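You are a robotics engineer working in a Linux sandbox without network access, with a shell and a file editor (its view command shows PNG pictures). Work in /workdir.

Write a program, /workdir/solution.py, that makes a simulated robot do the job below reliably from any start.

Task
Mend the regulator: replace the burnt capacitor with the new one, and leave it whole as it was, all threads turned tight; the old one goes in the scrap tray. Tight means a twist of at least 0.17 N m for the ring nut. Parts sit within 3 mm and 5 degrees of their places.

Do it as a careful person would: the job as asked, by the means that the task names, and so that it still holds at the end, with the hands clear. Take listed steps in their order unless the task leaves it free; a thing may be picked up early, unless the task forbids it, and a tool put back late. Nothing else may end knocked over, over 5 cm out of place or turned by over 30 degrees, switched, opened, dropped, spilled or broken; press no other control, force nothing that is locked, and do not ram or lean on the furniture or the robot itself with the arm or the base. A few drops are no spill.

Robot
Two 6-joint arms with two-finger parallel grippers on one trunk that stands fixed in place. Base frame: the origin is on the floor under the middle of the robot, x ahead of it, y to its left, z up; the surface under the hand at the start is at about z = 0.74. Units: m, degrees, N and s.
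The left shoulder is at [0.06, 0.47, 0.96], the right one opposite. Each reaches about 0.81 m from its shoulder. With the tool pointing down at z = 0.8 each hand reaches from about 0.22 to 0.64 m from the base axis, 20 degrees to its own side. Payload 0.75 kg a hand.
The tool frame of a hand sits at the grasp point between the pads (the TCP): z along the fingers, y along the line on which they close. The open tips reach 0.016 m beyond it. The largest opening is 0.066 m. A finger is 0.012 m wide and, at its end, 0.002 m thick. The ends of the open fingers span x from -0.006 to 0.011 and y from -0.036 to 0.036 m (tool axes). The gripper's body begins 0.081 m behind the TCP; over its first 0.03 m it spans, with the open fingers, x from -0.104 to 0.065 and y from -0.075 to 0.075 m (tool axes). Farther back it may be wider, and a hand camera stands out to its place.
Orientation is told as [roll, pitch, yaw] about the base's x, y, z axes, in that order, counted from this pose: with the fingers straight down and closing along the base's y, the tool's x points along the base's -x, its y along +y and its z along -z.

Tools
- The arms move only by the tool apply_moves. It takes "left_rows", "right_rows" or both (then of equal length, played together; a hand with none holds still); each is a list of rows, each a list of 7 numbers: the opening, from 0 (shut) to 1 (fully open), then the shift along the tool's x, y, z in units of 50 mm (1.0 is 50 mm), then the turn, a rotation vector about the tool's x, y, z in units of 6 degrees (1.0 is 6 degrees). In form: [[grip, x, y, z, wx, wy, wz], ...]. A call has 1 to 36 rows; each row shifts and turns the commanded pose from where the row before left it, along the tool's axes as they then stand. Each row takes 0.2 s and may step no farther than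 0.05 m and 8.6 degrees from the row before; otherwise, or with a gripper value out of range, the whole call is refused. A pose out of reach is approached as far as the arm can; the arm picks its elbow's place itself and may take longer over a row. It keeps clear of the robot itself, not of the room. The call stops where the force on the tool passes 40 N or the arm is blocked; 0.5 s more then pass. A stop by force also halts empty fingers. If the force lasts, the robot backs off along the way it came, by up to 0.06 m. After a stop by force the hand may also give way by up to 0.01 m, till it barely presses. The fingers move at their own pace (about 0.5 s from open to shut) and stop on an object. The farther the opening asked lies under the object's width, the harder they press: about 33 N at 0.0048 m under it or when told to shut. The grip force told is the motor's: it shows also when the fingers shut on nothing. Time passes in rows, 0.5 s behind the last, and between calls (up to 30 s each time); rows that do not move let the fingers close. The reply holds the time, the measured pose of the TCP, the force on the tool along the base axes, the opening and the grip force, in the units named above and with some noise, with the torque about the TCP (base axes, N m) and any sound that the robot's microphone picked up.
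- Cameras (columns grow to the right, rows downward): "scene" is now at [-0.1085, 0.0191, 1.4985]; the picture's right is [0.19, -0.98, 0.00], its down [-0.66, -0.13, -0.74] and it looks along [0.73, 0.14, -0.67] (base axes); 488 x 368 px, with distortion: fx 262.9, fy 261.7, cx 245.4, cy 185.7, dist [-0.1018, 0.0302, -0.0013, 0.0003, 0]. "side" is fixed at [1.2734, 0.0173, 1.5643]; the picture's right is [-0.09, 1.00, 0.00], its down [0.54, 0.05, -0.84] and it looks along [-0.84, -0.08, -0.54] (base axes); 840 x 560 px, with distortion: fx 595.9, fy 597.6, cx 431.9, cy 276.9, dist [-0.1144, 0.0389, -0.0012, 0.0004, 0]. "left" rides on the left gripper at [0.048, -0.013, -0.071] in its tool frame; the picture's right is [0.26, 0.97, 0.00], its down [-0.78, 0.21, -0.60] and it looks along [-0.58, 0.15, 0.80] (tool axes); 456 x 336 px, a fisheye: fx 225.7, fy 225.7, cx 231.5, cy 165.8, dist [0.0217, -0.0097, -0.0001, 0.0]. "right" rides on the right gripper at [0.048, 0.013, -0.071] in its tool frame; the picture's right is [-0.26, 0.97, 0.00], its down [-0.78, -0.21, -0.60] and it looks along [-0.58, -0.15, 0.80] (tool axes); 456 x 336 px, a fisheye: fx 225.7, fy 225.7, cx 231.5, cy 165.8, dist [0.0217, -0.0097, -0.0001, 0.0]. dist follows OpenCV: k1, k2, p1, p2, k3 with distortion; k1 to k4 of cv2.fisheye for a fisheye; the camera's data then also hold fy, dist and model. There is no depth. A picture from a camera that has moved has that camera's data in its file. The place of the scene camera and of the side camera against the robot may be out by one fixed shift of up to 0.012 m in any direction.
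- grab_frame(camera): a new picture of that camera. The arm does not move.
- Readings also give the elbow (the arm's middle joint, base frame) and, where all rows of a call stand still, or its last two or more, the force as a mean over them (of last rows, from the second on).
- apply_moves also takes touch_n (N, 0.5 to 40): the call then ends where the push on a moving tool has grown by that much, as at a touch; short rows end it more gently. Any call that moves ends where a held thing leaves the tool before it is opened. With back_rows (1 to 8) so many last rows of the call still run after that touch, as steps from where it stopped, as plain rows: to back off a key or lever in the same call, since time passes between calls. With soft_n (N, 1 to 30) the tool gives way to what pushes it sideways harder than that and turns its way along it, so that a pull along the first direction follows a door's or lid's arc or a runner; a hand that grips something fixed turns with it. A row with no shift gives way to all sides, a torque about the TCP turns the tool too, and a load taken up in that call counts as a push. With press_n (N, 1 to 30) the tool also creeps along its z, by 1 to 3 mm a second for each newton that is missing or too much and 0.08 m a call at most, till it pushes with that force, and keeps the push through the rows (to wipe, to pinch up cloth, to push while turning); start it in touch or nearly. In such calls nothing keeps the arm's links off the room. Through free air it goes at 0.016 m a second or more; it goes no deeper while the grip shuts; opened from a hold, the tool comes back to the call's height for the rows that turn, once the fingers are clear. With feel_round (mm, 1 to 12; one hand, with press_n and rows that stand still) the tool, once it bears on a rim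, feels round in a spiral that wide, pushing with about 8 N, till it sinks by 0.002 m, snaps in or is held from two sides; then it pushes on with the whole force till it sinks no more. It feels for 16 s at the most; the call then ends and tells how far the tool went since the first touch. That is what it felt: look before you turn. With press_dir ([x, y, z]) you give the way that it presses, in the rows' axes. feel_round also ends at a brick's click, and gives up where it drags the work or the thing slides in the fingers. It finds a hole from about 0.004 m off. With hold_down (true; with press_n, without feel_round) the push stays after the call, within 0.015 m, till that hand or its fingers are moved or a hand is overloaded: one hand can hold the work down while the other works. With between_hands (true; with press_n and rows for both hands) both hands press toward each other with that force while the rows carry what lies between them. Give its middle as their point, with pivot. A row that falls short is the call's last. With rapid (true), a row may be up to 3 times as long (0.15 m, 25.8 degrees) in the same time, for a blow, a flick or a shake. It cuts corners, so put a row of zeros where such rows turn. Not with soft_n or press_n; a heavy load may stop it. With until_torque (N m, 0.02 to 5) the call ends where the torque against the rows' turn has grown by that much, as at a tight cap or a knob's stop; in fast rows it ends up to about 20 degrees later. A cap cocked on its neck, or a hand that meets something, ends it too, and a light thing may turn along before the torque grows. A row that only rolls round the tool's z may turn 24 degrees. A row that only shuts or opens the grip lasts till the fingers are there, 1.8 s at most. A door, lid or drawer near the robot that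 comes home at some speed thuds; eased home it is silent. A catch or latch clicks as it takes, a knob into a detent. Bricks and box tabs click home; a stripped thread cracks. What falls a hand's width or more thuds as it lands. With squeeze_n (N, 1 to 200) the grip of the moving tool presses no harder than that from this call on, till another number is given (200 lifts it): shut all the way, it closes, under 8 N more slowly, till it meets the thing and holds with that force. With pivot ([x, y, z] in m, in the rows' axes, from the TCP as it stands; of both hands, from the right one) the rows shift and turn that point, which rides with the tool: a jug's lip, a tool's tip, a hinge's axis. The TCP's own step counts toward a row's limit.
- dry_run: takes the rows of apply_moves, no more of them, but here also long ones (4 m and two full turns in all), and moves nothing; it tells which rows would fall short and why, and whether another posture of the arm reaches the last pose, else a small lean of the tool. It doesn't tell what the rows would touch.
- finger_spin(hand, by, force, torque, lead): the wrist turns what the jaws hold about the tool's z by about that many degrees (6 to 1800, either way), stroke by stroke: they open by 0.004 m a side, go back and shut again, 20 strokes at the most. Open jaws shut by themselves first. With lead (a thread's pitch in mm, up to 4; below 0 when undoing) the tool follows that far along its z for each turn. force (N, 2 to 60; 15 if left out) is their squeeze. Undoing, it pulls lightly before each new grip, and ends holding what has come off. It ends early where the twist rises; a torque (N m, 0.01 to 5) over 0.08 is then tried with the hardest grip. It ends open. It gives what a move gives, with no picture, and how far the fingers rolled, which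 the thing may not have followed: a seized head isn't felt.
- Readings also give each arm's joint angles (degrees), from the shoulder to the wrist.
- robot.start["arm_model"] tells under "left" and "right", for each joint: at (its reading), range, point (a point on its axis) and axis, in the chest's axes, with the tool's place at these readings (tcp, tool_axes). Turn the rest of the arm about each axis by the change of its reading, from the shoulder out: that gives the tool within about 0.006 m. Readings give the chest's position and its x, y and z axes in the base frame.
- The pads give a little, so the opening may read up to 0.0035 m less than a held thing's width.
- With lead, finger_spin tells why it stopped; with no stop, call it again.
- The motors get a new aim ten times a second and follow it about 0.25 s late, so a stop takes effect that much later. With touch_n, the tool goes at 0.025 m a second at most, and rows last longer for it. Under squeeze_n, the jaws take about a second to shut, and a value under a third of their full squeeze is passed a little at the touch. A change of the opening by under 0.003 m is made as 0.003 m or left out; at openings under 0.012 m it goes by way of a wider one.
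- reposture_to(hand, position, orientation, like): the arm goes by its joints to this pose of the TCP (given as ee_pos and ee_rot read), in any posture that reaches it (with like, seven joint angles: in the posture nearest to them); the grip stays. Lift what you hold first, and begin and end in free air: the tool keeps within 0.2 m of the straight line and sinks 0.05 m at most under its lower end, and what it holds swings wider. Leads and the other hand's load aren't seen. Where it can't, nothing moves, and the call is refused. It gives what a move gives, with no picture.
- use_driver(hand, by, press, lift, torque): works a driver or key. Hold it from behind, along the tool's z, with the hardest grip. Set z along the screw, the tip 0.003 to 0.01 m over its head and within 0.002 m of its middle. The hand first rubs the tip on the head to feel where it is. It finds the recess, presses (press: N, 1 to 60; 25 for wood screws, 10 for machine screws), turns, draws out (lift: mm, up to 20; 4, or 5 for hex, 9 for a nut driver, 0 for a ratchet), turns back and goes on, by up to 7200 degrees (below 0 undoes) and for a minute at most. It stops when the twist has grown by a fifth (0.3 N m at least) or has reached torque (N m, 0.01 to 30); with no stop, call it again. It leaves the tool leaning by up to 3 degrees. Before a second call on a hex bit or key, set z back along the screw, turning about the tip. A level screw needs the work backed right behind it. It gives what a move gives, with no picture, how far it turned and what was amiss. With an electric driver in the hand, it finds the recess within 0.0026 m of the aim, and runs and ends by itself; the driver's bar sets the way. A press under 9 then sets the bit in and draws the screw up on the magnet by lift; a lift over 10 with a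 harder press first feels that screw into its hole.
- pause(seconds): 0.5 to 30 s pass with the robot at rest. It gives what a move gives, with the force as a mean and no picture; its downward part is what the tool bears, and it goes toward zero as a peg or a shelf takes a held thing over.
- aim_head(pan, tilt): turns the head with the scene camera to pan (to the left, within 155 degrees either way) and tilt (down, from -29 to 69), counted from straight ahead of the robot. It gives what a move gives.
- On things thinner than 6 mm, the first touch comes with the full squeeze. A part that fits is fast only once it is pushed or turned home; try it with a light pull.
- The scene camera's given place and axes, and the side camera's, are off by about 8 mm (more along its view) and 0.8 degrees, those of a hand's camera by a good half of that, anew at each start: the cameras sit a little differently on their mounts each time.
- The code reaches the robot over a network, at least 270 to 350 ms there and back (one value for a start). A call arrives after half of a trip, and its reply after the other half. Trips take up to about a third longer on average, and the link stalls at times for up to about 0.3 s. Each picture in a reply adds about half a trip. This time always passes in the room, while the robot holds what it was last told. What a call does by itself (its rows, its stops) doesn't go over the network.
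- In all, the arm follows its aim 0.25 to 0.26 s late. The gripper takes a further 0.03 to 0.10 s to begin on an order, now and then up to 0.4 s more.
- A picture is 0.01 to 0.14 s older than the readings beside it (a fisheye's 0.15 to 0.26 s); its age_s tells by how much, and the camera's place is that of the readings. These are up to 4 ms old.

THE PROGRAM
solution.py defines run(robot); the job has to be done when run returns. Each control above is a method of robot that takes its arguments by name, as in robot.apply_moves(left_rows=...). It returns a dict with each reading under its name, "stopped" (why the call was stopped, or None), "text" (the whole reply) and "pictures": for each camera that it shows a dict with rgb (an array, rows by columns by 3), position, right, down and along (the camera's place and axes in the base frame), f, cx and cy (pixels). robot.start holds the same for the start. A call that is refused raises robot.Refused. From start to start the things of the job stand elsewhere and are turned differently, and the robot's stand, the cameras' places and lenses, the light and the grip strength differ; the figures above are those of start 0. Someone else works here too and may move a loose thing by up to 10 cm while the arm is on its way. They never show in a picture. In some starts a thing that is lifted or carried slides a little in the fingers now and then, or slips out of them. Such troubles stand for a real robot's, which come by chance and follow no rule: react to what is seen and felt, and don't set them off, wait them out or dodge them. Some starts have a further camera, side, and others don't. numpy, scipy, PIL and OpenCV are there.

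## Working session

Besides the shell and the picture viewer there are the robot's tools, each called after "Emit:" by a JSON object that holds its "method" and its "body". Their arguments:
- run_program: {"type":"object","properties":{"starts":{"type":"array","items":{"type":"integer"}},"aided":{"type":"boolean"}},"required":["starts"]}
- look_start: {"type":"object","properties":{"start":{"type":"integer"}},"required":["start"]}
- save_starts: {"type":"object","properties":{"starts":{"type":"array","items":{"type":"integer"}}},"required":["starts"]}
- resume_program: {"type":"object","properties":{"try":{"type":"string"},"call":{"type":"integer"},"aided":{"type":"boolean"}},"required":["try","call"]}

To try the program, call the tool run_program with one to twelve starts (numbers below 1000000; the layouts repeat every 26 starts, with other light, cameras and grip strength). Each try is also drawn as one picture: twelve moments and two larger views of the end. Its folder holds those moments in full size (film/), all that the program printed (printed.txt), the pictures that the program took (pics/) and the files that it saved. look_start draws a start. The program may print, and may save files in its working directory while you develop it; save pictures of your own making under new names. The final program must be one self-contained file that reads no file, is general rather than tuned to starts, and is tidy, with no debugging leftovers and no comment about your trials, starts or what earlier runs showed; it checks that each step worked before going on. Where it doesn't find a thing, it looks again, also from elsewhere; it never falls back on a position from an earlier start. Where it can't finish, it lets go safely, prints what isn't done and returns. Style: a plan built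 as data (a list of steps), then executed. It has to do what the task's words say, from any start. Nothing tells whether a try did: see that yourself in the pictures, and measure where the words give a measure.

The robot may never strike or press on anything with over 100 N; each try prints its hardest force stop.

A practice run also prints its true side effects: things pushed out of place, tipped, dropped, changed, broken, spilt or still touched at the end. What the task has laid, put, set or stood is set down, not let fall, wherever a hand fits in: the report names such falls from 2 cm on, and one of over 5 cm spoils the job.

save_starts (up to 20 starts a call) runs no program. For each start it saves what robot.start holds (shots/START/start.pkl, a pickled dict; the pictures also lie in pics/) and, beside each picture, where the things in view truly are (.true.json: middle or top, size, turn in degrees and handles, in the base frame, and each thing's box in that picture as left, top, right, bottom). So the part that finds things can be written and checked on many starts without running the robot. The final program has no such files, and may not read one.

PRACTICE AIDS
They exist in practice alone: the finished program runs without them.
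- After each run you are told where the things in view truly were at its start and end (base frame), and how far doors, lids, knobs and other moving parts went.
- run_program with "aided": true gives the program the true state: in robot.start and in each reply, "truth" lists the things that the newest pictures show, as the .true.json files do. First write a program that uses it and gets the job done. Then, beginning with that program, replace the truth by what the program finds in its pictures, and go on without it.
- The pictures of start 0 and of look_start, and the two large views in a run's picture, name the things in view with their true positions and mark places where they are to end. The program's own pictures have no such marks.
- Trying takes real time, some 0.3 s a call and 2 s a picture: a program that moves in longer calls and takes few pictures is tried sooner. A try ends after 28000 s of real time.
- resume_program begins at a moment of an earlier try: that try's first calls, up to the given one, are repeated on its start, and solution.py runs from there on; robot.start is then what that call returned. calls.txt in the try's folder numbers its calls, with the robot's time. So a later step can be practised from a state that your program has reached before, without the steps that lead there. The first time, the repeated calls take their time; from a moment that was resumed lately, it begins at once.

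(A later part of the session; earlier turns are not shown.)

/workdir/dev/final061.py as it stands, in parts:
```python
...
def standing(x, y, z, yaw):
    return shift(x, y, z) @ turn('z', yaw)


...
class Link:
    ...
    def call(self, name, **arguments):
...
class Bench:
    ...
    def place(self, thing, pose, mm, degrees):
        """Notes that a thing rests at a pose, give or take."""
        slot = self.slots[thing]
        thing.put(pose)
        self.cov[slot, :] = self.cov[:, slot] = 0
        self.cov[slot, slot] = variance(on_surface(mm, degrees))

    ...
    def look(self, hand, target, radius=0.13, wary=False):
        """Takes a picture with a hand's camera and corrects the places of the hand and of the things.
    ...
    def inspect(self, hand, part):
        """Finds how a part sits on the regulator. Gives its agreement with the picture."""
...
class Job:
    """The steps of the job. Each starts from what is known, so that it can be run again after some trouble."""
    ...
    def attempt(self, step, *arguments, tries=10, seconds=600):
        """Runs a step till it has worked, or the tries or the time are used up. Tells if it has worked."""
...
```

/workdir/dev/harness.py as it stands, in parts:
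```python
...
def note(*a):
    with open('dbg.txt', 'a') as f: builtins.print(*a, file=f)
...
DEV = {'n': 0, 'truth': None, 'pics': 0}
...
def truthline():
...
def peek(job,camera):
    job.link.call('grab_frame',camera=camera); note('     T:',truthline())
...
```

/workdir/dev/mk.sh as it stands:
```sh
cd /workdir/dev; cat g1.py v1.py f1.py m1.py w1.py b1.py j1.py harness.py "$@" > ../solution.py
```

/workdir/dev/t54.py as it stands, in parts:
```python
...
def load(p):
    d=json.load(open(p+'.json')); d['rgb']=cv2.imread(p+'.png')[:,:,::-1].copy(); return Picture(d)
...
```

View /workdir/runs/062_start113/film.png

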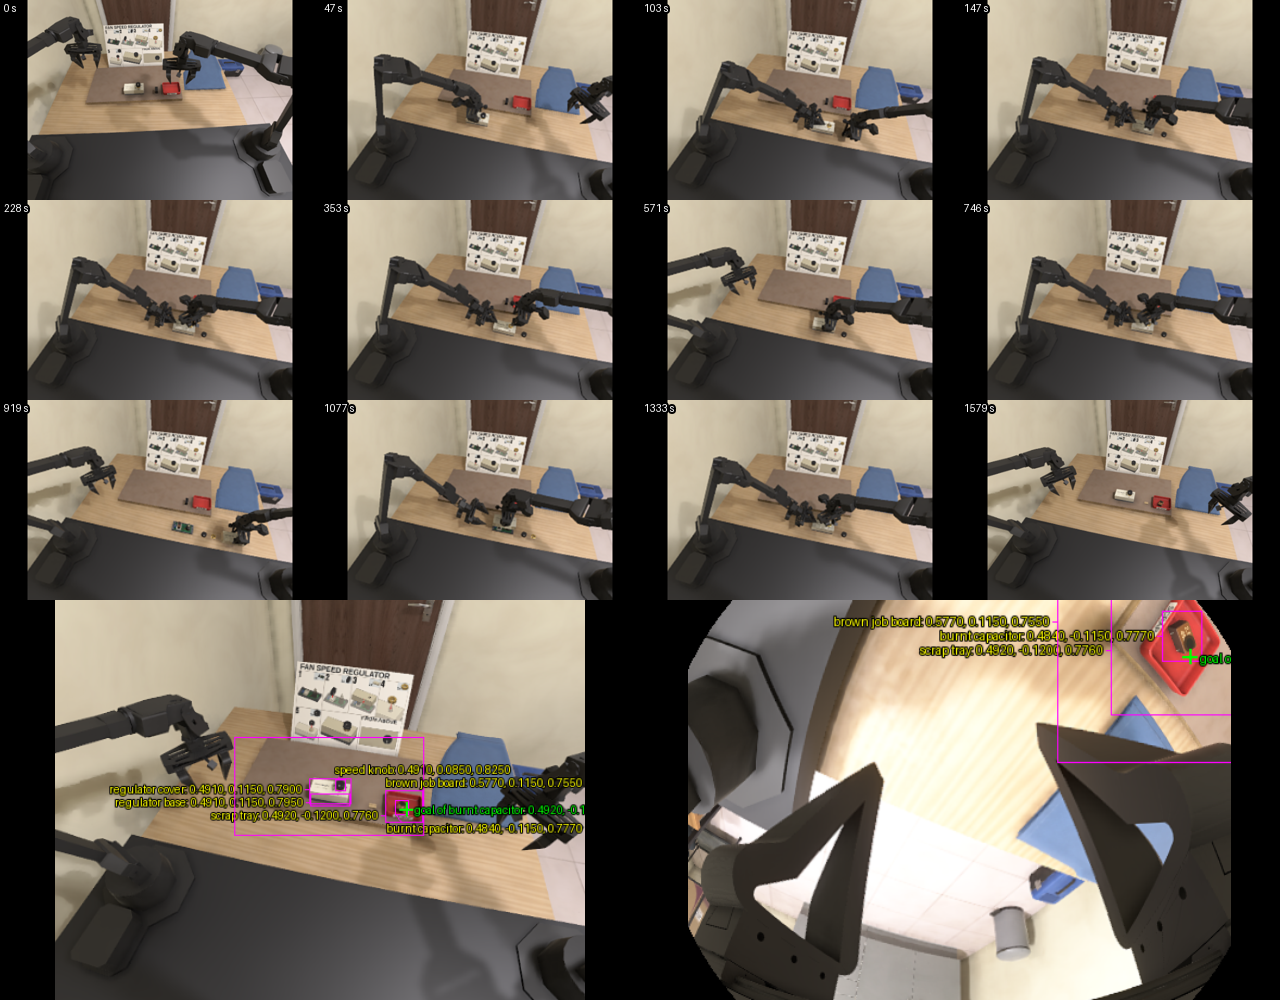

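```bash
cd /workdir; cat runs/062_start113/printed.txt; ls runs/062_start113/pics | grep png | tr '\n' ' ' | cut -c1-2500; echo; awk '$4!="apply_moves" && $4!="grab_frame"' runs/062_start113/calls.txt; awk '$4=="grab_frame"{printf "%s:%s ",$1,$2}' runs/062_start113/calls.txt
```

```text
remove nut: the nut slipped out of the fingers
remove nut: the right hand was stopped: stopped in row 6 (right hand): the held thing left the tool; the commanded pose is now the measured one
remove nut: the regulator has been moved
remove nut: the regulator did not stay in place
remove nut: the left hand was stopped: stopped in row 10 (left hand): the force on the tool passed its limit at 40 N (the readings are from after the stop); the commanded pose is now the measured one
remove nut: the regulator has been moved
remove nut: the regulator did not stay in place
refit knob: the knob has been moved
refit knob: the knob sits awry
The regulator is mended.
000_left.png 000_right.png 000_scene.png 000_side.png 008_scene.png 011_left.png 014_left.png 027_left.png 039_left.png 047_right.png 050_right.png 055_right.png 057_right.png 067_left.png 074_right.png 076_right.png 088_right.png 120_right.png 152_right.png 181_right.png 211_right.png 227_right.png 230_left.png 236_right.png 238_right.png 253_left.png 258_left.png 260_left.png 270_left.png 280_left.png 285_right.png 287_right.png 297_right.png 305_left.png 307_left.png 313_left.png 318_right.png 320_right.png 331_right.png 339_left.png 345_right.png 347_right.png 356_right.png 364_right.png 366_right.png 376_right.png 385_left.png 391_right.png 393_right.png 402_right.png 431_right.png 458_right.png 485_right.png 497_right.png 499_right.png 509_right.png 511_right.png 519_right.png 521_right.png 529_left.png 535_right.png 537_right.png 544_right.png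 548_right.png 550_right.png 560_right.png 562_right.png 568_right.png 570_right.png 579_right.png 581_right.png 587_left.png 589_right.png 593_left.png 596_left.png 605_left.png 609_right.png 611_right.png 613_right.png 619_left.png 625_right.png 627_right.png 638_right.png 651_right.png 665_right.png 678_right.png 692_right.png 708_right.png 722_right.png 735_right.png 744_right.png 761_right.png 769_right.png 790_right.png 792_right.png 794_right.png 796_right.png 801_right.png 803_right.png 817_right.png 819_left.png 824_right.png 826_right.png 833_right.png 838_left.png 840_left.png 851_left.png 

5 13.1 s aim_head
6:13.4 8:21.5 10:30.1 20:50.3 29:67.5 35:80.7 37:88.5 41:97.2 43:100.9 51:113.9 56:123.7 58:126.3 68:141.1 95:185.1 123:231.0 149:273.3 176:317.7 191:343.8 194:349.3 199:359.9 201:362.7 215:386.4 219:416.3 221:419.2 230:435.5 239:452.4 244:463.7 246:467.4 255:482.1 262:503.4 264:507.8 270:521.3 274:549.1 276:552.0 286:571.5 294:590.8 299:601.8 301:605.4 310:621.1 317:641.6 319:644.5 329:662.6 337:681.8 343:694.6 345:698.2 353:709.7 381:757.2 407:802.2 433:845.1 445:864.8 447:869.0 456:888.7 458:892.6 466:910.0 468:916.5 475:930.1 481:944.6 483:947.5 490:961.6 493:976.6 495:979.7 505:1012.1 507:1016.7 512:1030.0 514:1032.8 523:1053.1 525:1055.5 531:1068.6 533:1075.1 536:1079.0 539:1083.2 548:1100.3 552:1106.0 554:1111.3 556:1113.8 562:1124.1 567:1138.6 569:1141.3 580:1161.7 593:1183.7 606:1206.4 619:1229.5 633:1254.2 648:1280.6 662:1304.1 675:1330.8 683:1342.2 700:1363.1 708:1375.0 728:1408.8 730:1411.4 732:1424.1 734:1426.6 739:1436.8 741:1440.2 754:1484.8 756:1491.0 761:1503.8 763:1506.3 770:1517.2 775:1531.1 777:1533.6 788:1555.3 
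```

```bash
cd /workdir; python3 - <<'EOF'
import cv2,numpy as np
n="211_right 227_right 230_left 236_right 238_right 253_left 258_left 260_left 270_left 280_left 287_right 297_right 305_left 313_left 320_right 331_right 339_left 347_right 356_right 364_right 376_right 385_left 393_right 402_right".split()
ims=[]
for k in n:
    im=cv2.imread(f'runs/062_start113/pics/{k}.png'); im=cv2.resize(im,None,fx=.85,fy=.85,interpolation=cv2.INTER_AREA)
    cv2.putText(im,k,(5,20),0,.6,(0,255,255),2); ims.append(im)
for j,o in enumerate('ab'):
    s=ims[12*j:12*j+12]
    cv2.imwrite(f'v/{o}.png',np.vstack([np.hstack(s[i:i+4]) for i in range(0,12,4)]))
EOF
```

```text
(no output)
```

View /workdir/v/a.png

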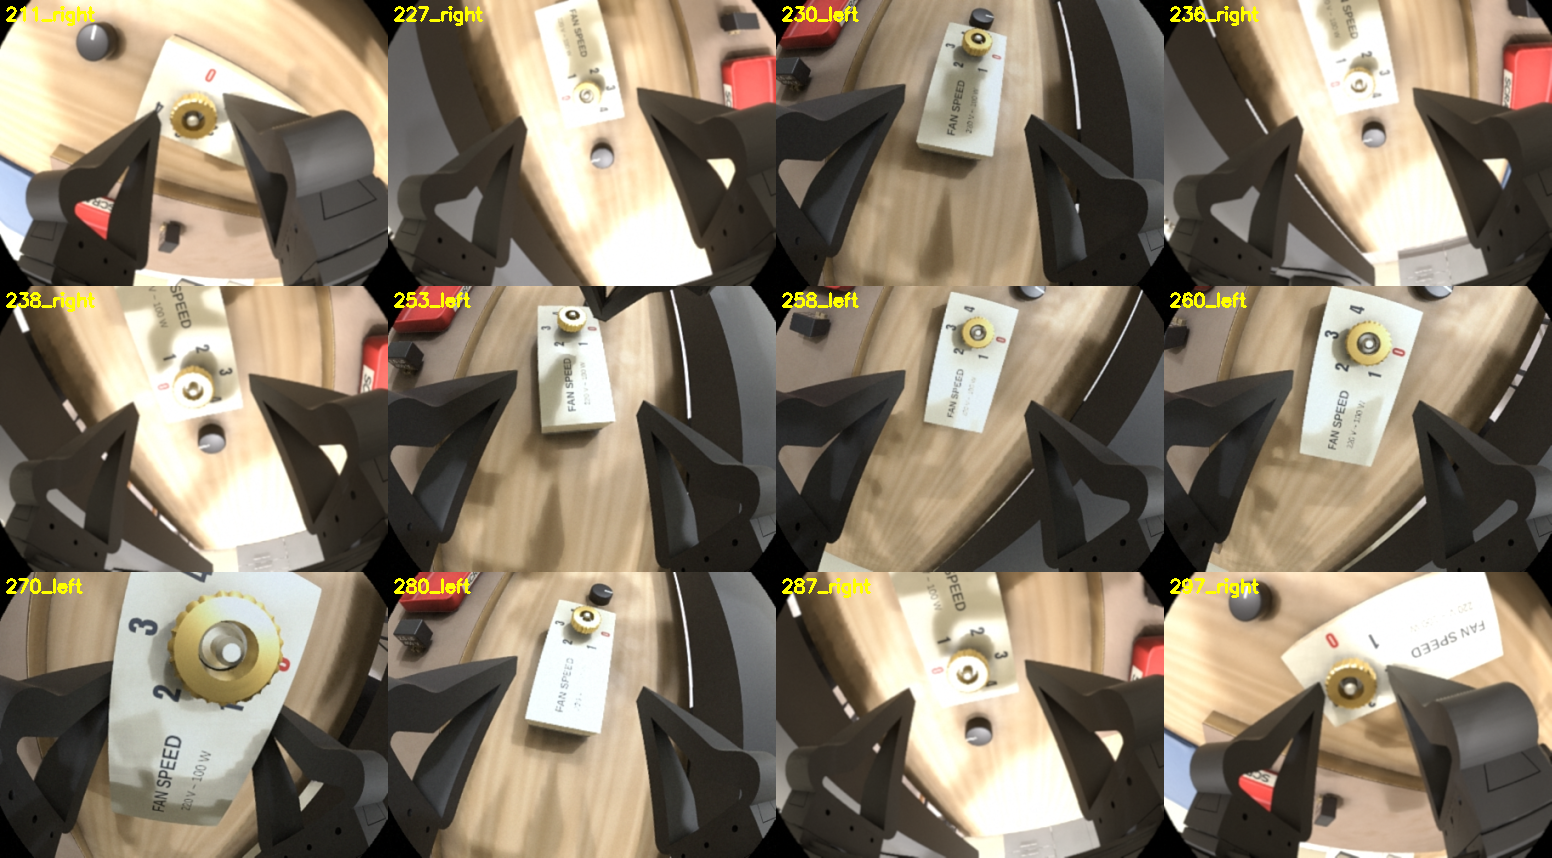

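View /workdir/v/b.png

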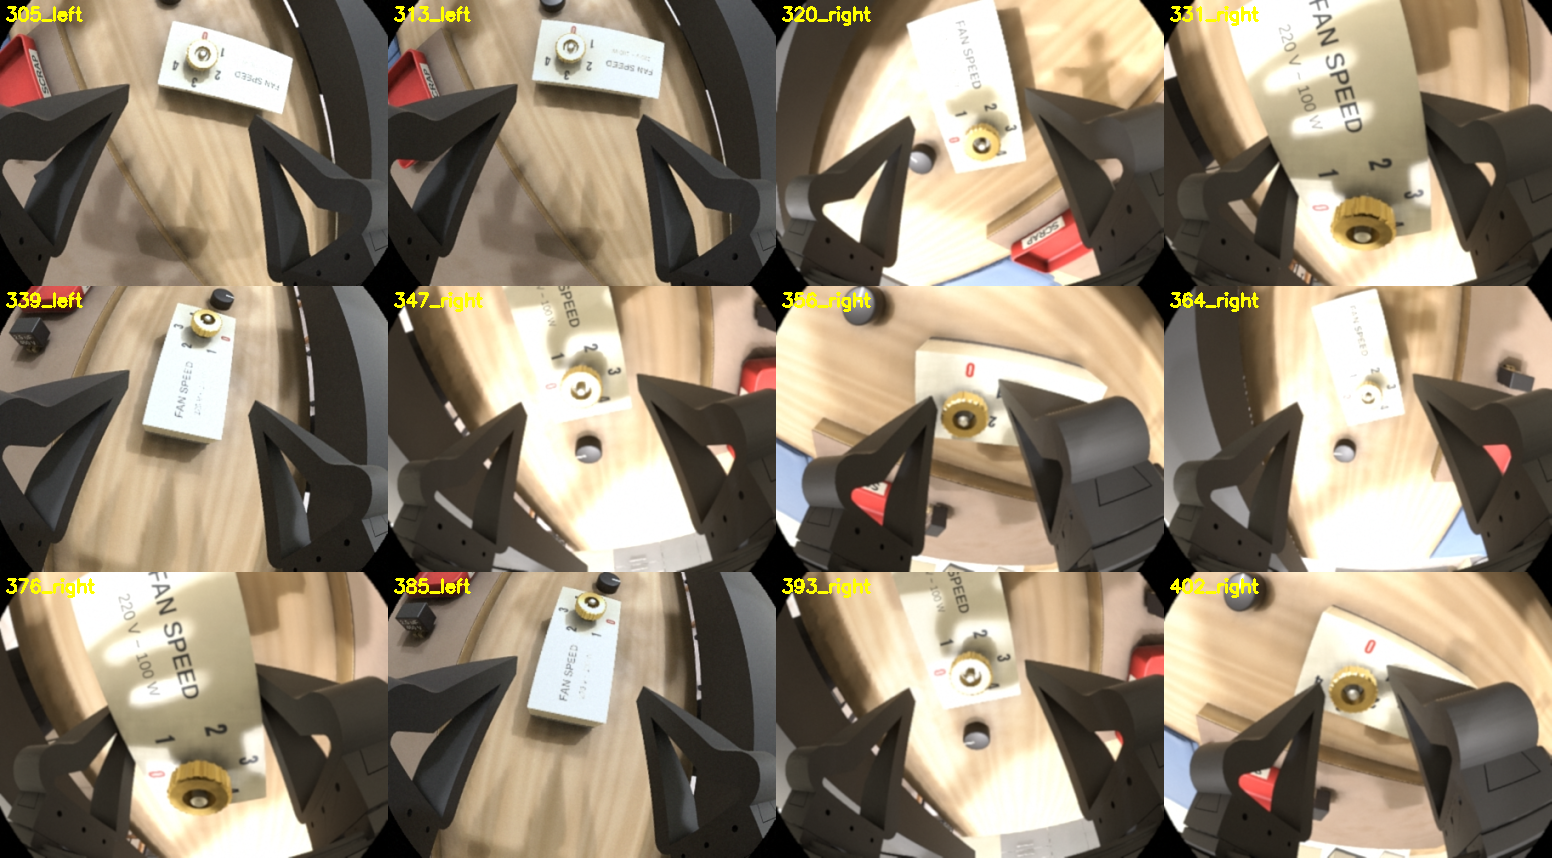

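```bash
cd /workdir; sed -n 180,232p runs/062_start113/calls.txt | tr '\n' ';'; cat > dev/x11.py <<'EOF'
def run(robot):
    now=robot.start
    class R:
        start=pickle.load(open('/workdir/shots/113/start.pkl','rb')); Refused=robot.Refused
    job=Job(R); job.link.robot=robot; b=job.bench
    job.link.call('grab_frame',camera='scene'); note('     T:',truthline())
    for n,(x,y,z) in {'board':(.577,.115,.74),'tray':(.492,-.12,.764),'new capacitor':(.477,-.025,.766),'regulator':(.315,-.02,.74),'knob':(.295,-.145,.74)}.items():
        b.place(b[n],standing(x,y,z,-90),3,2)
    job.workplace=b['regulator'].pose; job.left.grip=0.0
    job.link.call('grab_frame',camera='right'); note('     T:',truthline())
    note([t for t in DEV['truth'] if 'nut' in t['name']])
    b.look(job.right,b['regulator'])
    note('     inspect ->',b.inspect(job.right,b['nut']))
    pick=Job.grip_nut
    def grip_nut(self,*a):
        pick(self,*a); peek(self,'right')
    Job.grip_nut=grip_nut
    job.attempt('remove','nut',tries=4)
    peek(job,'scene')
EOF
sh dev/mk.sh x11.py
```

```text
180 325.4 s apply_moves;181 328.1 s apply_moves;182 329.1 s apply_moves;183 330.3 s apply_moves;184 332.5 s apply_moves;185 334.2 s apply_moves;186 335.4 s apply_moves;187 336.5 s apply_moves;188 339.4 s apply_moves;189 341.4 s apply_moves;190 343.5 s apply_moves;191 343.8 s grab_frame;192 347.3 s apply_moves;193 348.9 s apply_moves;194 349.3 s grab_frame;195 352.9 s apply_moves;196 354.7 s apply_moves;197 357.6 s apply_moves;198 359.6 s apply_moves;199 359.9 s grab_frame;200 362.4 s apply_moves;201 362.7 s grab_frame;202 365.5 s apply_moves;203 367.2 s apply_moves;204 369.0 s apply_moves;205 370.6 s apply_moves;206 371.6 s apply_moves;207 373.2 s apply_moves;208 374.8 s apply_moves;209 376.0 s apply_moves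;210 378.4 s apply_moves;211 380.4 s apply_moves;212 382.5 s apply_moves;213 384.4 s apply_moves;214 386.1 s apply_moves;215 386.4 s grab_frame;216 407.6 s apply_moves;217 411.9 s apply_moves;218 416.0 s apply_moves;219 416.3 s grab_frame;220 418.8 s apply_moves;221 419.2 s grab_frame;222 421.5 s apply_moves;223 423.1 s apply_moves;224 426.0 s apply_moves;225 427.6 s apply_moves;226 429.2 s apply_moves;227 430.9 s apply_moves;228 433.1 s apply_moves;229 435.2 s apply_moves;230 435.5 s grab_frame;231 438.1 s apply_moves;232 439.7 s apply_moves;
```

Emit:
{"method": "save_starts", "body": {"starts": [113]}}

```text
shots/113: start.pkl, pics/000_scene.true.json, pics/000_right.true.json, pics/000_left.true.json, pics/000_side.true.json
```

Emit:
{"method": "resume_program", "body": {"try": "062_start113", "call": 190, "aided": true}}

```text
start 113: the program ran to its end; ended at 710 s after 208 calls; force stops 0; side effects: regulator base was pushed out of place; regulator cover is still touched; picture: runs/064_start113/film.png
truly, at the start (base frame, m): regulator cover middle [0.492, 0.115, 0.79], turned -90.0 degrees; new capacitor middle [0.477, -0.025, 0.781], turned -90.0 degrees; ring nut middle [0.492, 0.085, 0.81], turned -90.0 degrees; speed knob middle [0.492, 0.085, 0.825], turned -90.0 degrees; scrap tray top [0.492, -0.12, 0.768], turned -90.0 degrees; scrap tray middle [0.492, -0.12, 0.776], turned -90.0 degrees; regulator base middle [0.492, 0.115, 0.795], turned -90.0 degrees; brown job board middle [0.577, 0.115, 0.755], turned -90.0 degrees
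truly, at the end (base frame, m): regulator cover middle [0.312, -0.031, 0.766], turned -91.0 degrees; new capacitor middle [0.477, -0.025, 0.781], turned -90.0 degrees; ring nut middle [0.295, -0.197, 0.744], turned -168.0 degrees; speed knob middle [0.291, -0.148, 0.748], turned -91.0 degrees; scrap tray top [0.492, -0.12, 0.768], turned -90.0 degrees; regulator base middle [0.312, -0.031, 0.771], turned -91.0 degrees; scrap tray middle [0.492, -0.12, 0.776], turned -90.0 degrees; brown job board middle [0.577, 0.115, 0.755], turned -90.0 degrees
#25 remove nut: the regulator did not stay in place
```

```bash
cd /workdir; cp dev/final061.py solution.py; sed -E 's/(new c|knob|cover) (seat)?\[[^]]*\] y-?[0-9]+ t[0-9]+( \| |$)//g; s/ +/ /g; s/\[ /[/g; s/apply_ //' runs/064_start113/dbg.txt | grep -v grab_f | cut -c1-210 | head -120
```

```text
 T: nut seat[0 0 9] y39 t0 | regul [301 -34 740] y-93 t0
 T: nut seat[0 0 9] y39 t0 | regul [301 -34 740] y-93 t0
[{'name': 'ring nut', 'centre': [0.299, -0.064, 0.795], 'size': [0.025, 0.025, 0.009], 'yaw': -54.0, 'tilt': 0, 'foot_top_z': [0.791, 0.8]}]
 T: nut seat[0 0 9] y39 t0 | regul [301 -34 740] y-93 t0
 search regulator [270.1 -52.4 740. ][0. 0. -82.5] 0.31 0.9s
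 search regulator [365.8 -139.3 740. ][0. 0. 43.7] 0.24 4.9s
 look right regulator False {} eps [0. 0. 0. 0. 0. 0.] rel [0. 0. 0. 0. 0. 0.] err [14. 14. 3.]
 T: nut seat[0 0 9] y39 t0 | regul [301 -34 740] y-93 t0
 search regulator [269.2 -52.9 740. ][0. 0. -80.9] 0.29 0.9s
 search regulator [313. -40.9 740. ][0. 0. -176.2] 0.16 0.7s
 look right regulator False {} eps [0. 0. 0. 0. 0. 0.] rel [0. 0. 0. 0. 0. 0.] err [14. 14. 3.]
 inspect nut 0.07 [0.1 -0. -0.3 0. 0. -0. ]
 inspect -> 0.06873124063609606
===== remove ('nut',)
#5 t=358.9 L6 [319.1 53.3 843. ][2.1 49.7 95. ] F[7.1 -8.3 -8. ] T[14 -9 19] w0.0 g23 
#6 t=360.6 L4 [313.8 41.7 837.2][0.9 47.9 90.7] F[-5.9 7.7 3. ] T[-21 23 -12] w66.0 g0 
 T: nut seat[0 0 9] y39 t0 | regul [301 -34 740] y-93 t0
 search regulator [313.6 -30.8 740. ][0. 0. -89.8] 0.5 4.2s
 look left regulator True {} eps [-0.1 -0. 0. 0. -0. 0. ] rel [-9.3 0.3 -4.4 1. 1. -0.2] err [5.8 7.6 0.9]
#8 t=369.3 L4 [308.3 34.1 807.9][0.1 47.5 88.2] F[-4.9 6.5 4.6] T[-6 6 -28] w0.0 g26 
#9 t=371.1 L5 [308.1 32.5 797.9][-0.4 47.9 87.3] F[-5. 5.9 6.3] T[26 -21 9] w0.0 g26 
#10 t=374.0 L10 [309.4 31.9 793.2][0.7 48.7 88.9] F[-0.3 -0.9 17.8] T[12 -19 12] w0.0 g26 
#11 t=376.1 R6 [305.8 -57.5 859.8][0.1 0.1 -92.2] F[-6.5 -10.6 -0.4] T[36 -8 -3] w66.0 g0 
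 T: nut seat[0 0 9] y39 t0 | regul [301 -34 740] y-93 t0
 search regulator [303.3 -42.3 740. ][0. 0. -88.9] 0.48 4.5s
 look right regulator True {'board': 0.84, 'regul': 0.38, 'new c': 0.7} eps [-0. 0.1 -0.2 0. -0.1 -0. ] rel [-9.4 1.8 -0.4 0.2 1.6 -3. ] err [5.1 4.6 -0.2]
#13 t=385.7 R5 [302.4 -61.5 821.4][-0.2 -0.3 -93.2] F[0.3 -0.1 4.4] T[-27 22 -4] w66.0 g0 
 T: nut seat[0 0 9] y39 t0 | regul [301 -34 740] y-93 t0
 look right regulator True {'board': 0.87, 'regul': 0.59, 'knob': 0.63} eps [0.2 0.6 0.4 0. 0.1 0.1] rel [-2.9 0.5 1.4 -0.2 0.1 -0.1] err [4.3 2.8 0.2]
#15 t=388.7 R6 [305.1 -62.1 800.9][0.1 0.1 -92.5] F[1.4 1. 4.5] T[-34 18 3] w43.0 g0 
#16 t=390.4 R4 [304.6 -63. 799.6][0.1 -0. -92.5] F[1. 3.2 3.9] T[-30 16 0] w43.0 g0 
#17 t=391.5 R1 [304.4 -62.9 799.3][0.1 -0. -104.5] F[-2.2 -3.2 2.8] T[0 -9 7] w43.0 g0 
#18 t=393.1 R4 [304.1 -62.4 800.5][-0.1 -0.1 -105. ] F[-2.1 -3.5 1.8] T[-16 -4 4] w43.0 g0 
#19 t=394.4 R1 [304.3 -62.2 800.4][-0.1 -0. -105.2] F[2.9 3.3 3.1] T[-27 32 -6] w23.6 g33 
 T: nut seat[0 0 9] y39 t0 | regul [301 -34 740] y-93 t0
#21 t=397.3 R8 [311.3 -65.1 801.2][-0.2 -0.3 33.4] F[-0.6 -5.6 0.2] T[33 -19 -34] w23.6 g33 
#22 t=398.4 R1 [311.4 -65.1 801.2][-0.2 -0.2 33.8] F[0.5 -1.4 1.2] T[5 -14 -23] w23.4 g33 
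#23 t=399.6 R1 [307.7 -63.5 800.3][-0. -0.2 36.1] F[1.9 2.4 1.8] T[-25 4 3] w37.4 g0 
 T: nut seat[0 0 9] y41 t0 | regul [297 -39 740] y-67 t0
 search regulator [300.7 -35.4 740. ][0. 0. -66.9] 0.51 1.1s
 look right regulator True {'board': 0.34, 'regul': 0.5, 'knob': 0.62, 'new c': 0.61} eps [0.2 1.1 0.2 0.1 -0. 0.2] rel [-5. -8.5 0.2 0.3 -0. -25.8] err [3.7 3.7 0.2]
#25 t=405.7 R7 [306.4 -61.9 799.8][0.3 0.3 -101.8] F[-0.8 -0.9 -0.9] T[27 -10 -4] w37.4 g0 
!!!! remove nut: the regulator did not stay in place
== checkpoint 25 trouble
#26 t=407.7 R6 [306.1 -62.2 827.7][0.1 -0.1 -101.8] F[0.7 0.4 -8. ] T[34 -11 -5] w37.4 g0 
#27 t=409.7 L6 [310. 31.4 823.1][-0.9 48.1 86.9] F[7.5 -7.6 -9.2] T[-24 24 -12] w0.0 g25 
#28 t=411.8 L6 [309. 31.9 847.1][-0.8 48. 86.8] F[2.6 -3.5 -8.2] T[10 -9 28] w0.0 g26 
#29 t=416.9 L19 [298.4 378.6 981.1][-0.8 0.6 45.2] F[3.2 -2.6 -5.6] T[-19 -24 4] w66.0 g0 
#30 t=420.3 R13 [305. -48.1 870.8][-0.3 9.8 -67. ] F[0.6 1.3 -7.3] T[20 -28 -1] w66.0 g0 
 T: nut seat[-1 0 9] y27 t0 | regul [297 -39 740] y-68 t0
 look right regulator True {'board': 0.63, 'regul': 0.55, 'knob': 0.59, 'new c': 0.61} eps [0.1 0. -0.6 -0.1 -0.1 -0.1] rel [0.4 -0.2 -1.3 0. -0.3 0.3] err [3.7 2.9 0.6]
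#32 t=425.3 R5 [303.2 -45.5 821.9][-0.2 9.8 -67.2] F[0.5 1.4 4. ] T[-32 13 11] w66.0 g0 
 T: nut seat[-1 0 9] y27 t0 | regul [297 -39 740] y-68 t0
 look right regulator True {'board': 0.57, 'regul': 0.55, 'knob': 0.61} eps [0.1 0.1 0.2 0.1 0. 0.1] rel [0.3 0.4 1. -0.1 0.2 0. ] err [3.2 3.2 0.7]
#34 t=427.9 R4 [302.7 -40. 825.2][0.1 10.4 -67.2] F[-5.8 -8.7 1.3] T[26 -9 -9] w66.0 g0 
#35 t=429.5 R4 [302. -42.6 823.1][-0.1 9.9 -67.3] F[1.9 1.4 3.6] T[-25 28 1] w66.0 g0 
#36 t=432.4 R10 [302.9 -43.3 759.3][-0.3 9.6 -67.8] F[-1.4 -2.5 4.4] T[-29 14 7] w66.0 g0 
#37 t=434.0 R4 [302.5 -41.8 758.8][0.1 10.1 -67.2] F[3.2 4.5 -0.4] T[-34 10 12] w66.0 g0 
#38 t=435.7 R1 [302.6 -41.7 758.8][0.1 10.2 -67.3] F[-0.4 -0.7 1.1] T[-7 -34 2] w57.4 g33 
#39 t=437.9 R7 [303. -40.3 777.1][0.4 10.5 -67. ] F[7.4 10.8 -10.4] T[30 -13 -12] w57.4 g33 
#40 t=440.9 R11 [314.1 -30.7 777.8][-0.3 9.2 -90.1] F[1.2 -1.5 2.2] T[-26 27 3] w57.6 g33 
 T: nut seat[0 -1 10] y26 t1 | regul [311 -27 758] y-90 t1
 grip regulator 0.34 moved [-0.4 -0.1 0.3 -0.1 -0.1 0. ] seat [2.5 -0.1 19.9]
 look right board True {'board': 0.88} eps [-0. -0. 0.1 0. 0. 0. ] rel [0.1 -0.1 -0.1 0. -0. -0.1] err [3.2 1.2 0.4]
#42 t=444.0 R4 [315.6 -26.9 768. ][-0. 9.9 -90.2] F[-5.7 -8.9 3. ] T[-35 14 15] w57.6 g33 
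#43 t=446.0 R6 [315.3 -26. 758.8][0.3 10.6 -90.3] F[0.6 0.2 6.9] T[-59 29 11] w57.6 g33 
#44 t=447.2 R1 [314.4 -26.9 756.3][-0.1 10.4 -90.1] F[-0.6 -1.6 6. ] T[-36 -2 8] w66.0 g0 
#45 t=449.2 R6 [315.4 -23.2 793.3][0.4 11.4 -89.8] F[0.7 2. -7.2] T[30 -16 -9] w66.0 g0 
#46 t=451.2 R6 [315.7 -21.9 819.9][0.6 11.8 -89.7] F[0.7 1.5 -7.3] T[34 -11 -11] w66.0 g0 
#47 t=455.4 R17 [297.5 -318.7 983.5][1.1 0.3 -45.3] F[8. 5.2 0. ] T[28 -24 -3] w66.0 g0 
#48 t=460.0 L19 [312.5 42.6 831.3][0.3 46.8 89.2] F[-5.9 7.2 5.3] T[-8 9 -24] w66.0 g0 
 T: nut seat[0 0 9] y27 t0 | regul [312 -23 740] y-91 t0
 look left regulator True {'board': 0.84, 'tray': 0.6, 'regul': 0.55, 'knob': 0.73, 'new c': 0.45} eps [-0.1 -1.1 -0.1 0. -0. -0.1] rel [3.1 -0.6 -0.1 0.1 0. -0. ] err [3.4 3.8 0.4]
#50 t=463.5 L4 [317.4 39.9 809.3][-0.1 48.2 89.4] F[-1.9 0.8 4.4] T[14 -13 1] w0.0 g26 
#51 t=465.5 L6 [316.9 39.5 798.8][-0. 48.2 89.8] F[-1.9 1.3 4.8] T[15 -9 3] w0.0 g26 
#52 t=468.2 L9 [314.1 39.6 793.2][0.7 48.4 90. ] F[-1.4 0.1 17.3] T[10 -15 18] w0.0 g26 
#53 t=472.0 R15 [314.3 -53.8 855.7][-0.2 -1.1 -89.8] F[-6.8 -11.4 0. ] T[25 -27 8] w66.0 g0 
 T: nut seat[-1 0 9] y27 t0 | regul [312 -23 740] y-91 t0
 look right regulator True {'board': 0.93, 'tray': 0.34, 'regul': 0.55, 'knob': 0.63, 'new c': 0.62} eps [-0.2 -0.3 0. -0. 0. -0.1] rel [-0.3 -0.2 -0.1 -0. -0.1 -0.2] err [3.3 3.2 0.5]
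#55 t=475.5 R5 [313.9 -52.2 820. ][-0.1 -0.7 -91. ] F[0.6 1.9 4.6] T[-33 13 6] w66.0 g0 
 T: nut seat[-1 0 9] y27 t0 | regul [312 -23 740] y-91 t0
 look right regulator True {'board': 0.91, 'tray': 0.31, 'regul': 0.49, 'knob': 0.59} eps [-0.1 -0.2 0.2 -0. 0. -0. ] rel [0. 0.3 0.3 -0. 0. -0.1] err [3. 3.3 0.7]
#57 t=479.9 R5 [314.2 -50.2 800.5][0. 0.2 -90.4] F[0.3 1.2 4.3] T[-35 12 7] w43.0 g0 
#58 t=481.0 R1 [313.1 -50.5 799. ][-0.2 0.1 -101.8] F[-1.2 -0.2 2.4] T[-9 -8 7] w43.0 g0 
#59 t=482.7 R4 [315.6 -48.4 802.7][-0.2 0.2 -102.2] F[-2.5 -2.1 0.3] T[-8 6 2] w43.0 g0 
#60 t=484.3 R4 [314.9 -51.2 799.9][0. -0.2 -102.6] F[7.7 14. -5.6] T[-30 20 -3] w43.0 g0 
#61 t=485.5 R1 [315. -51.5 799.9][0.2 -0.1 -102.6] F[3.4 6.5 -1.6] T[9 -12 6] w23.6 g33 
 T: nut seat[0 0 9] y26 t0 | regul [312 -23 740] y-90 t0
#63 t=488.5 R8 [315.5 -50.1 800.7][-0.1 -0.5 39. ] F[3.4 4.4 0. ] T[33 -11 -11] w23.6 g33 
#64 t=489.5 R1 [315.5 -50.1 800.8][-0.1 -0.5 39.4] F[7. 13. 0.] T[-27 22 -7] w23.6 g33 
#65 t=490.7 R1 [315.4 -50.4 800.7][-0.1 -0.5 39.4] F[6.9 13.4 -4.6] T[-13 15 -4] w36.4 g0 
 T: nut seat[0 0 9] y169 t0 | regul [312 -23 740] y-91 t0
 look right regulator True {'board': 0.52, 'knob': 0.58, 'new c': 0.64} eps [-0.2 0.9 1. 0.1 0.2 0. ] rel [-1.4 0.6 1.1 -0.1 0.1 0.4] err [2.4 3.1 0.2]
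#67 t=495.6 R8 [315.1 -49.2 802.9][0.3 0.5 -101.7] F[3. 4.4 -5.3] T[8 -1 -4] w36.4 g0 
#68 t=497.3 R4 [313.7 -52. 801.2][0.1 -0.1 -102.8] F[1.1 1.2 3.3] T[-4 3 4] w36.4 g0 
#69 t=498.5 R1 [313.5 -52. 801. ][-0.1 0. -102.9] F[0.1 -1.3 3.9] T[6 -22 9] w23.6 g33 
 T: nut seat[0 0 9] y169 t0 | regul [312 -23 740] y-91 t0
#71 t=501.7 R8 [312.3 -50.4 801.2][0.2 0.1 38.7] F[-4.8 -4.9 2. ] T[28 -23 3] w23.6 g33 
#72 t=502.6 R1 [312.3 -50.5 801.1][0.2 0.1 39.1] F[2.9 5. 0.6] T[-10 6 -2] w23.6 g33 
#73 t=503.9 R1 [312.2 -50.8 800.9][0.2 0.1 39.1] F[1.9 4. 0.1] T[19 -11 -3] w36.8 g0 
#74 t=506.3 R8 [309.6 -50.6 799.3][-0.2 -0.1 -101.8] F[0.8 1.8 0.5] T[11 -4 -1] w36.6 g0 
#75 t=508.0 R4 [314.2 -52. 801.1][0.1 -0.2 -103.2] F[-2.3 -3.3 -2.8] T[37 -10 -5] w36.8 g0 
#76 t=509.2 R1 [314.4 -51.7 802.6][-0. -0.3 -103.2] F[-4.9 -6.8 0.7] T[31 -20 -2] w23.6 g33 
 T: nut seat[0 1 10] y-48 t0 | regul [311 -26 740] y-91 t0
#78 t=512.2 R8 [314.9 -52. 802.5][-0.1 0.2 38.4] F[-1.8 -3.2 0.1] T[13 -2 -5] w23.6 g33 
#79 t=513.2 R1 [315. -52. 802.6][-0.1 0.2 38.7] F[-0.7 0.4 1. ] T[-11 -5 4] w23.6 g33 
#80 t=514.5 R1 [315.4 -52. 803.3][-0.1 0.2 38.7] F[-4.9 -5.6 -1.4] T[31 -11 -3] w37.6 g0 
#81 t=516.9 R8 [315.9 -51.5 803.3][0.1 -0.2 -102.2] F[-1.1 -1.9 -1.9] T[22 -21 7] w37.6 g0 
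#82 t=518.5 R4 [314. -53.5 799.6][-0.1 -0.2 -103.1] F[8.4 11.8 -3.6] T[-28 21 -2] w37.6 g0 
#83 t=520.1 R4 [315.5 -49.4 803.9][0. 0.3 -103.2] F[0.6 -0.8 -5.9] T[38 -13 -3] w37.6 g0 
#84 t=521.7 R4 [314.1 -52.2 801.9][-0.1 -0.1 -103. ] F[5.9 9.6 -4.9] T[13 -4 -3] w37.6 g0 
#85 t=522.9 R1 [313.9 -53.1 801.9][-0.1 -0.2 -102.8] F[7.8 12.8 -0.2] T[-31 21 -6] w23.2 g33 
 T: nut seat[0 1 9] y97 t0 | regul [311 -26 740] y-91 t0
#87 t=525.8 R8 [313.6 -52.3 802.5][-0.1 -0.1 39.2] F[6.2 10.6 0.6] T[-13 3 -1] w23.2 g33 
#88 t=526.9 R1 [314.1 -51.2 805.1][-0.1 0. 39.3] F[-1.6 -3.5 -3.8] T[29 -22 0] w23.2 g33 
#89 t=528.1 R1 [314.7 -50.7 806. ][-0.1 -0.1 39.4] F[4.6 7.3 -2.6] T[-28 27 -6] w37.2 g0 
#90 t=530.5 R8 [315.2 -49.6 806.2][0.2 0.3 -102. ] F[5. 9.3 -2.7] T[-29 15 2] w37.2 g0 
#91 t=532.1 R4 [313.4 -51.4 803.3][0.1 -0.1 -103.1] F[-0.5 -0.6 3.9] T[-19 11 4] w37.2 g0 
#92 t=533.4 R1 [313.4 -51.5 803.1][0.1 -0.2 -103.1] F[0.4 -0.5 3.2] T[4 1 1] w23.6 g33 
 T: nut seat[0 0 9] y-118 t0 | regul [311 -26 740] y-91 t0
```

```bash
cd /workdir && cmp solution.py dev/final061.py && echo same && wc -l solution.py && python3 -m py_compile solution.py && echo compiles && grep -nE "open\(|truth|pickle|np\.load|imread|imwrite|\.save\(" solution.py; grep -niE "start [0-9]|run 0|trial|debug" solution.py | head
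```

```text
same
1694 solution.py
compiles
```

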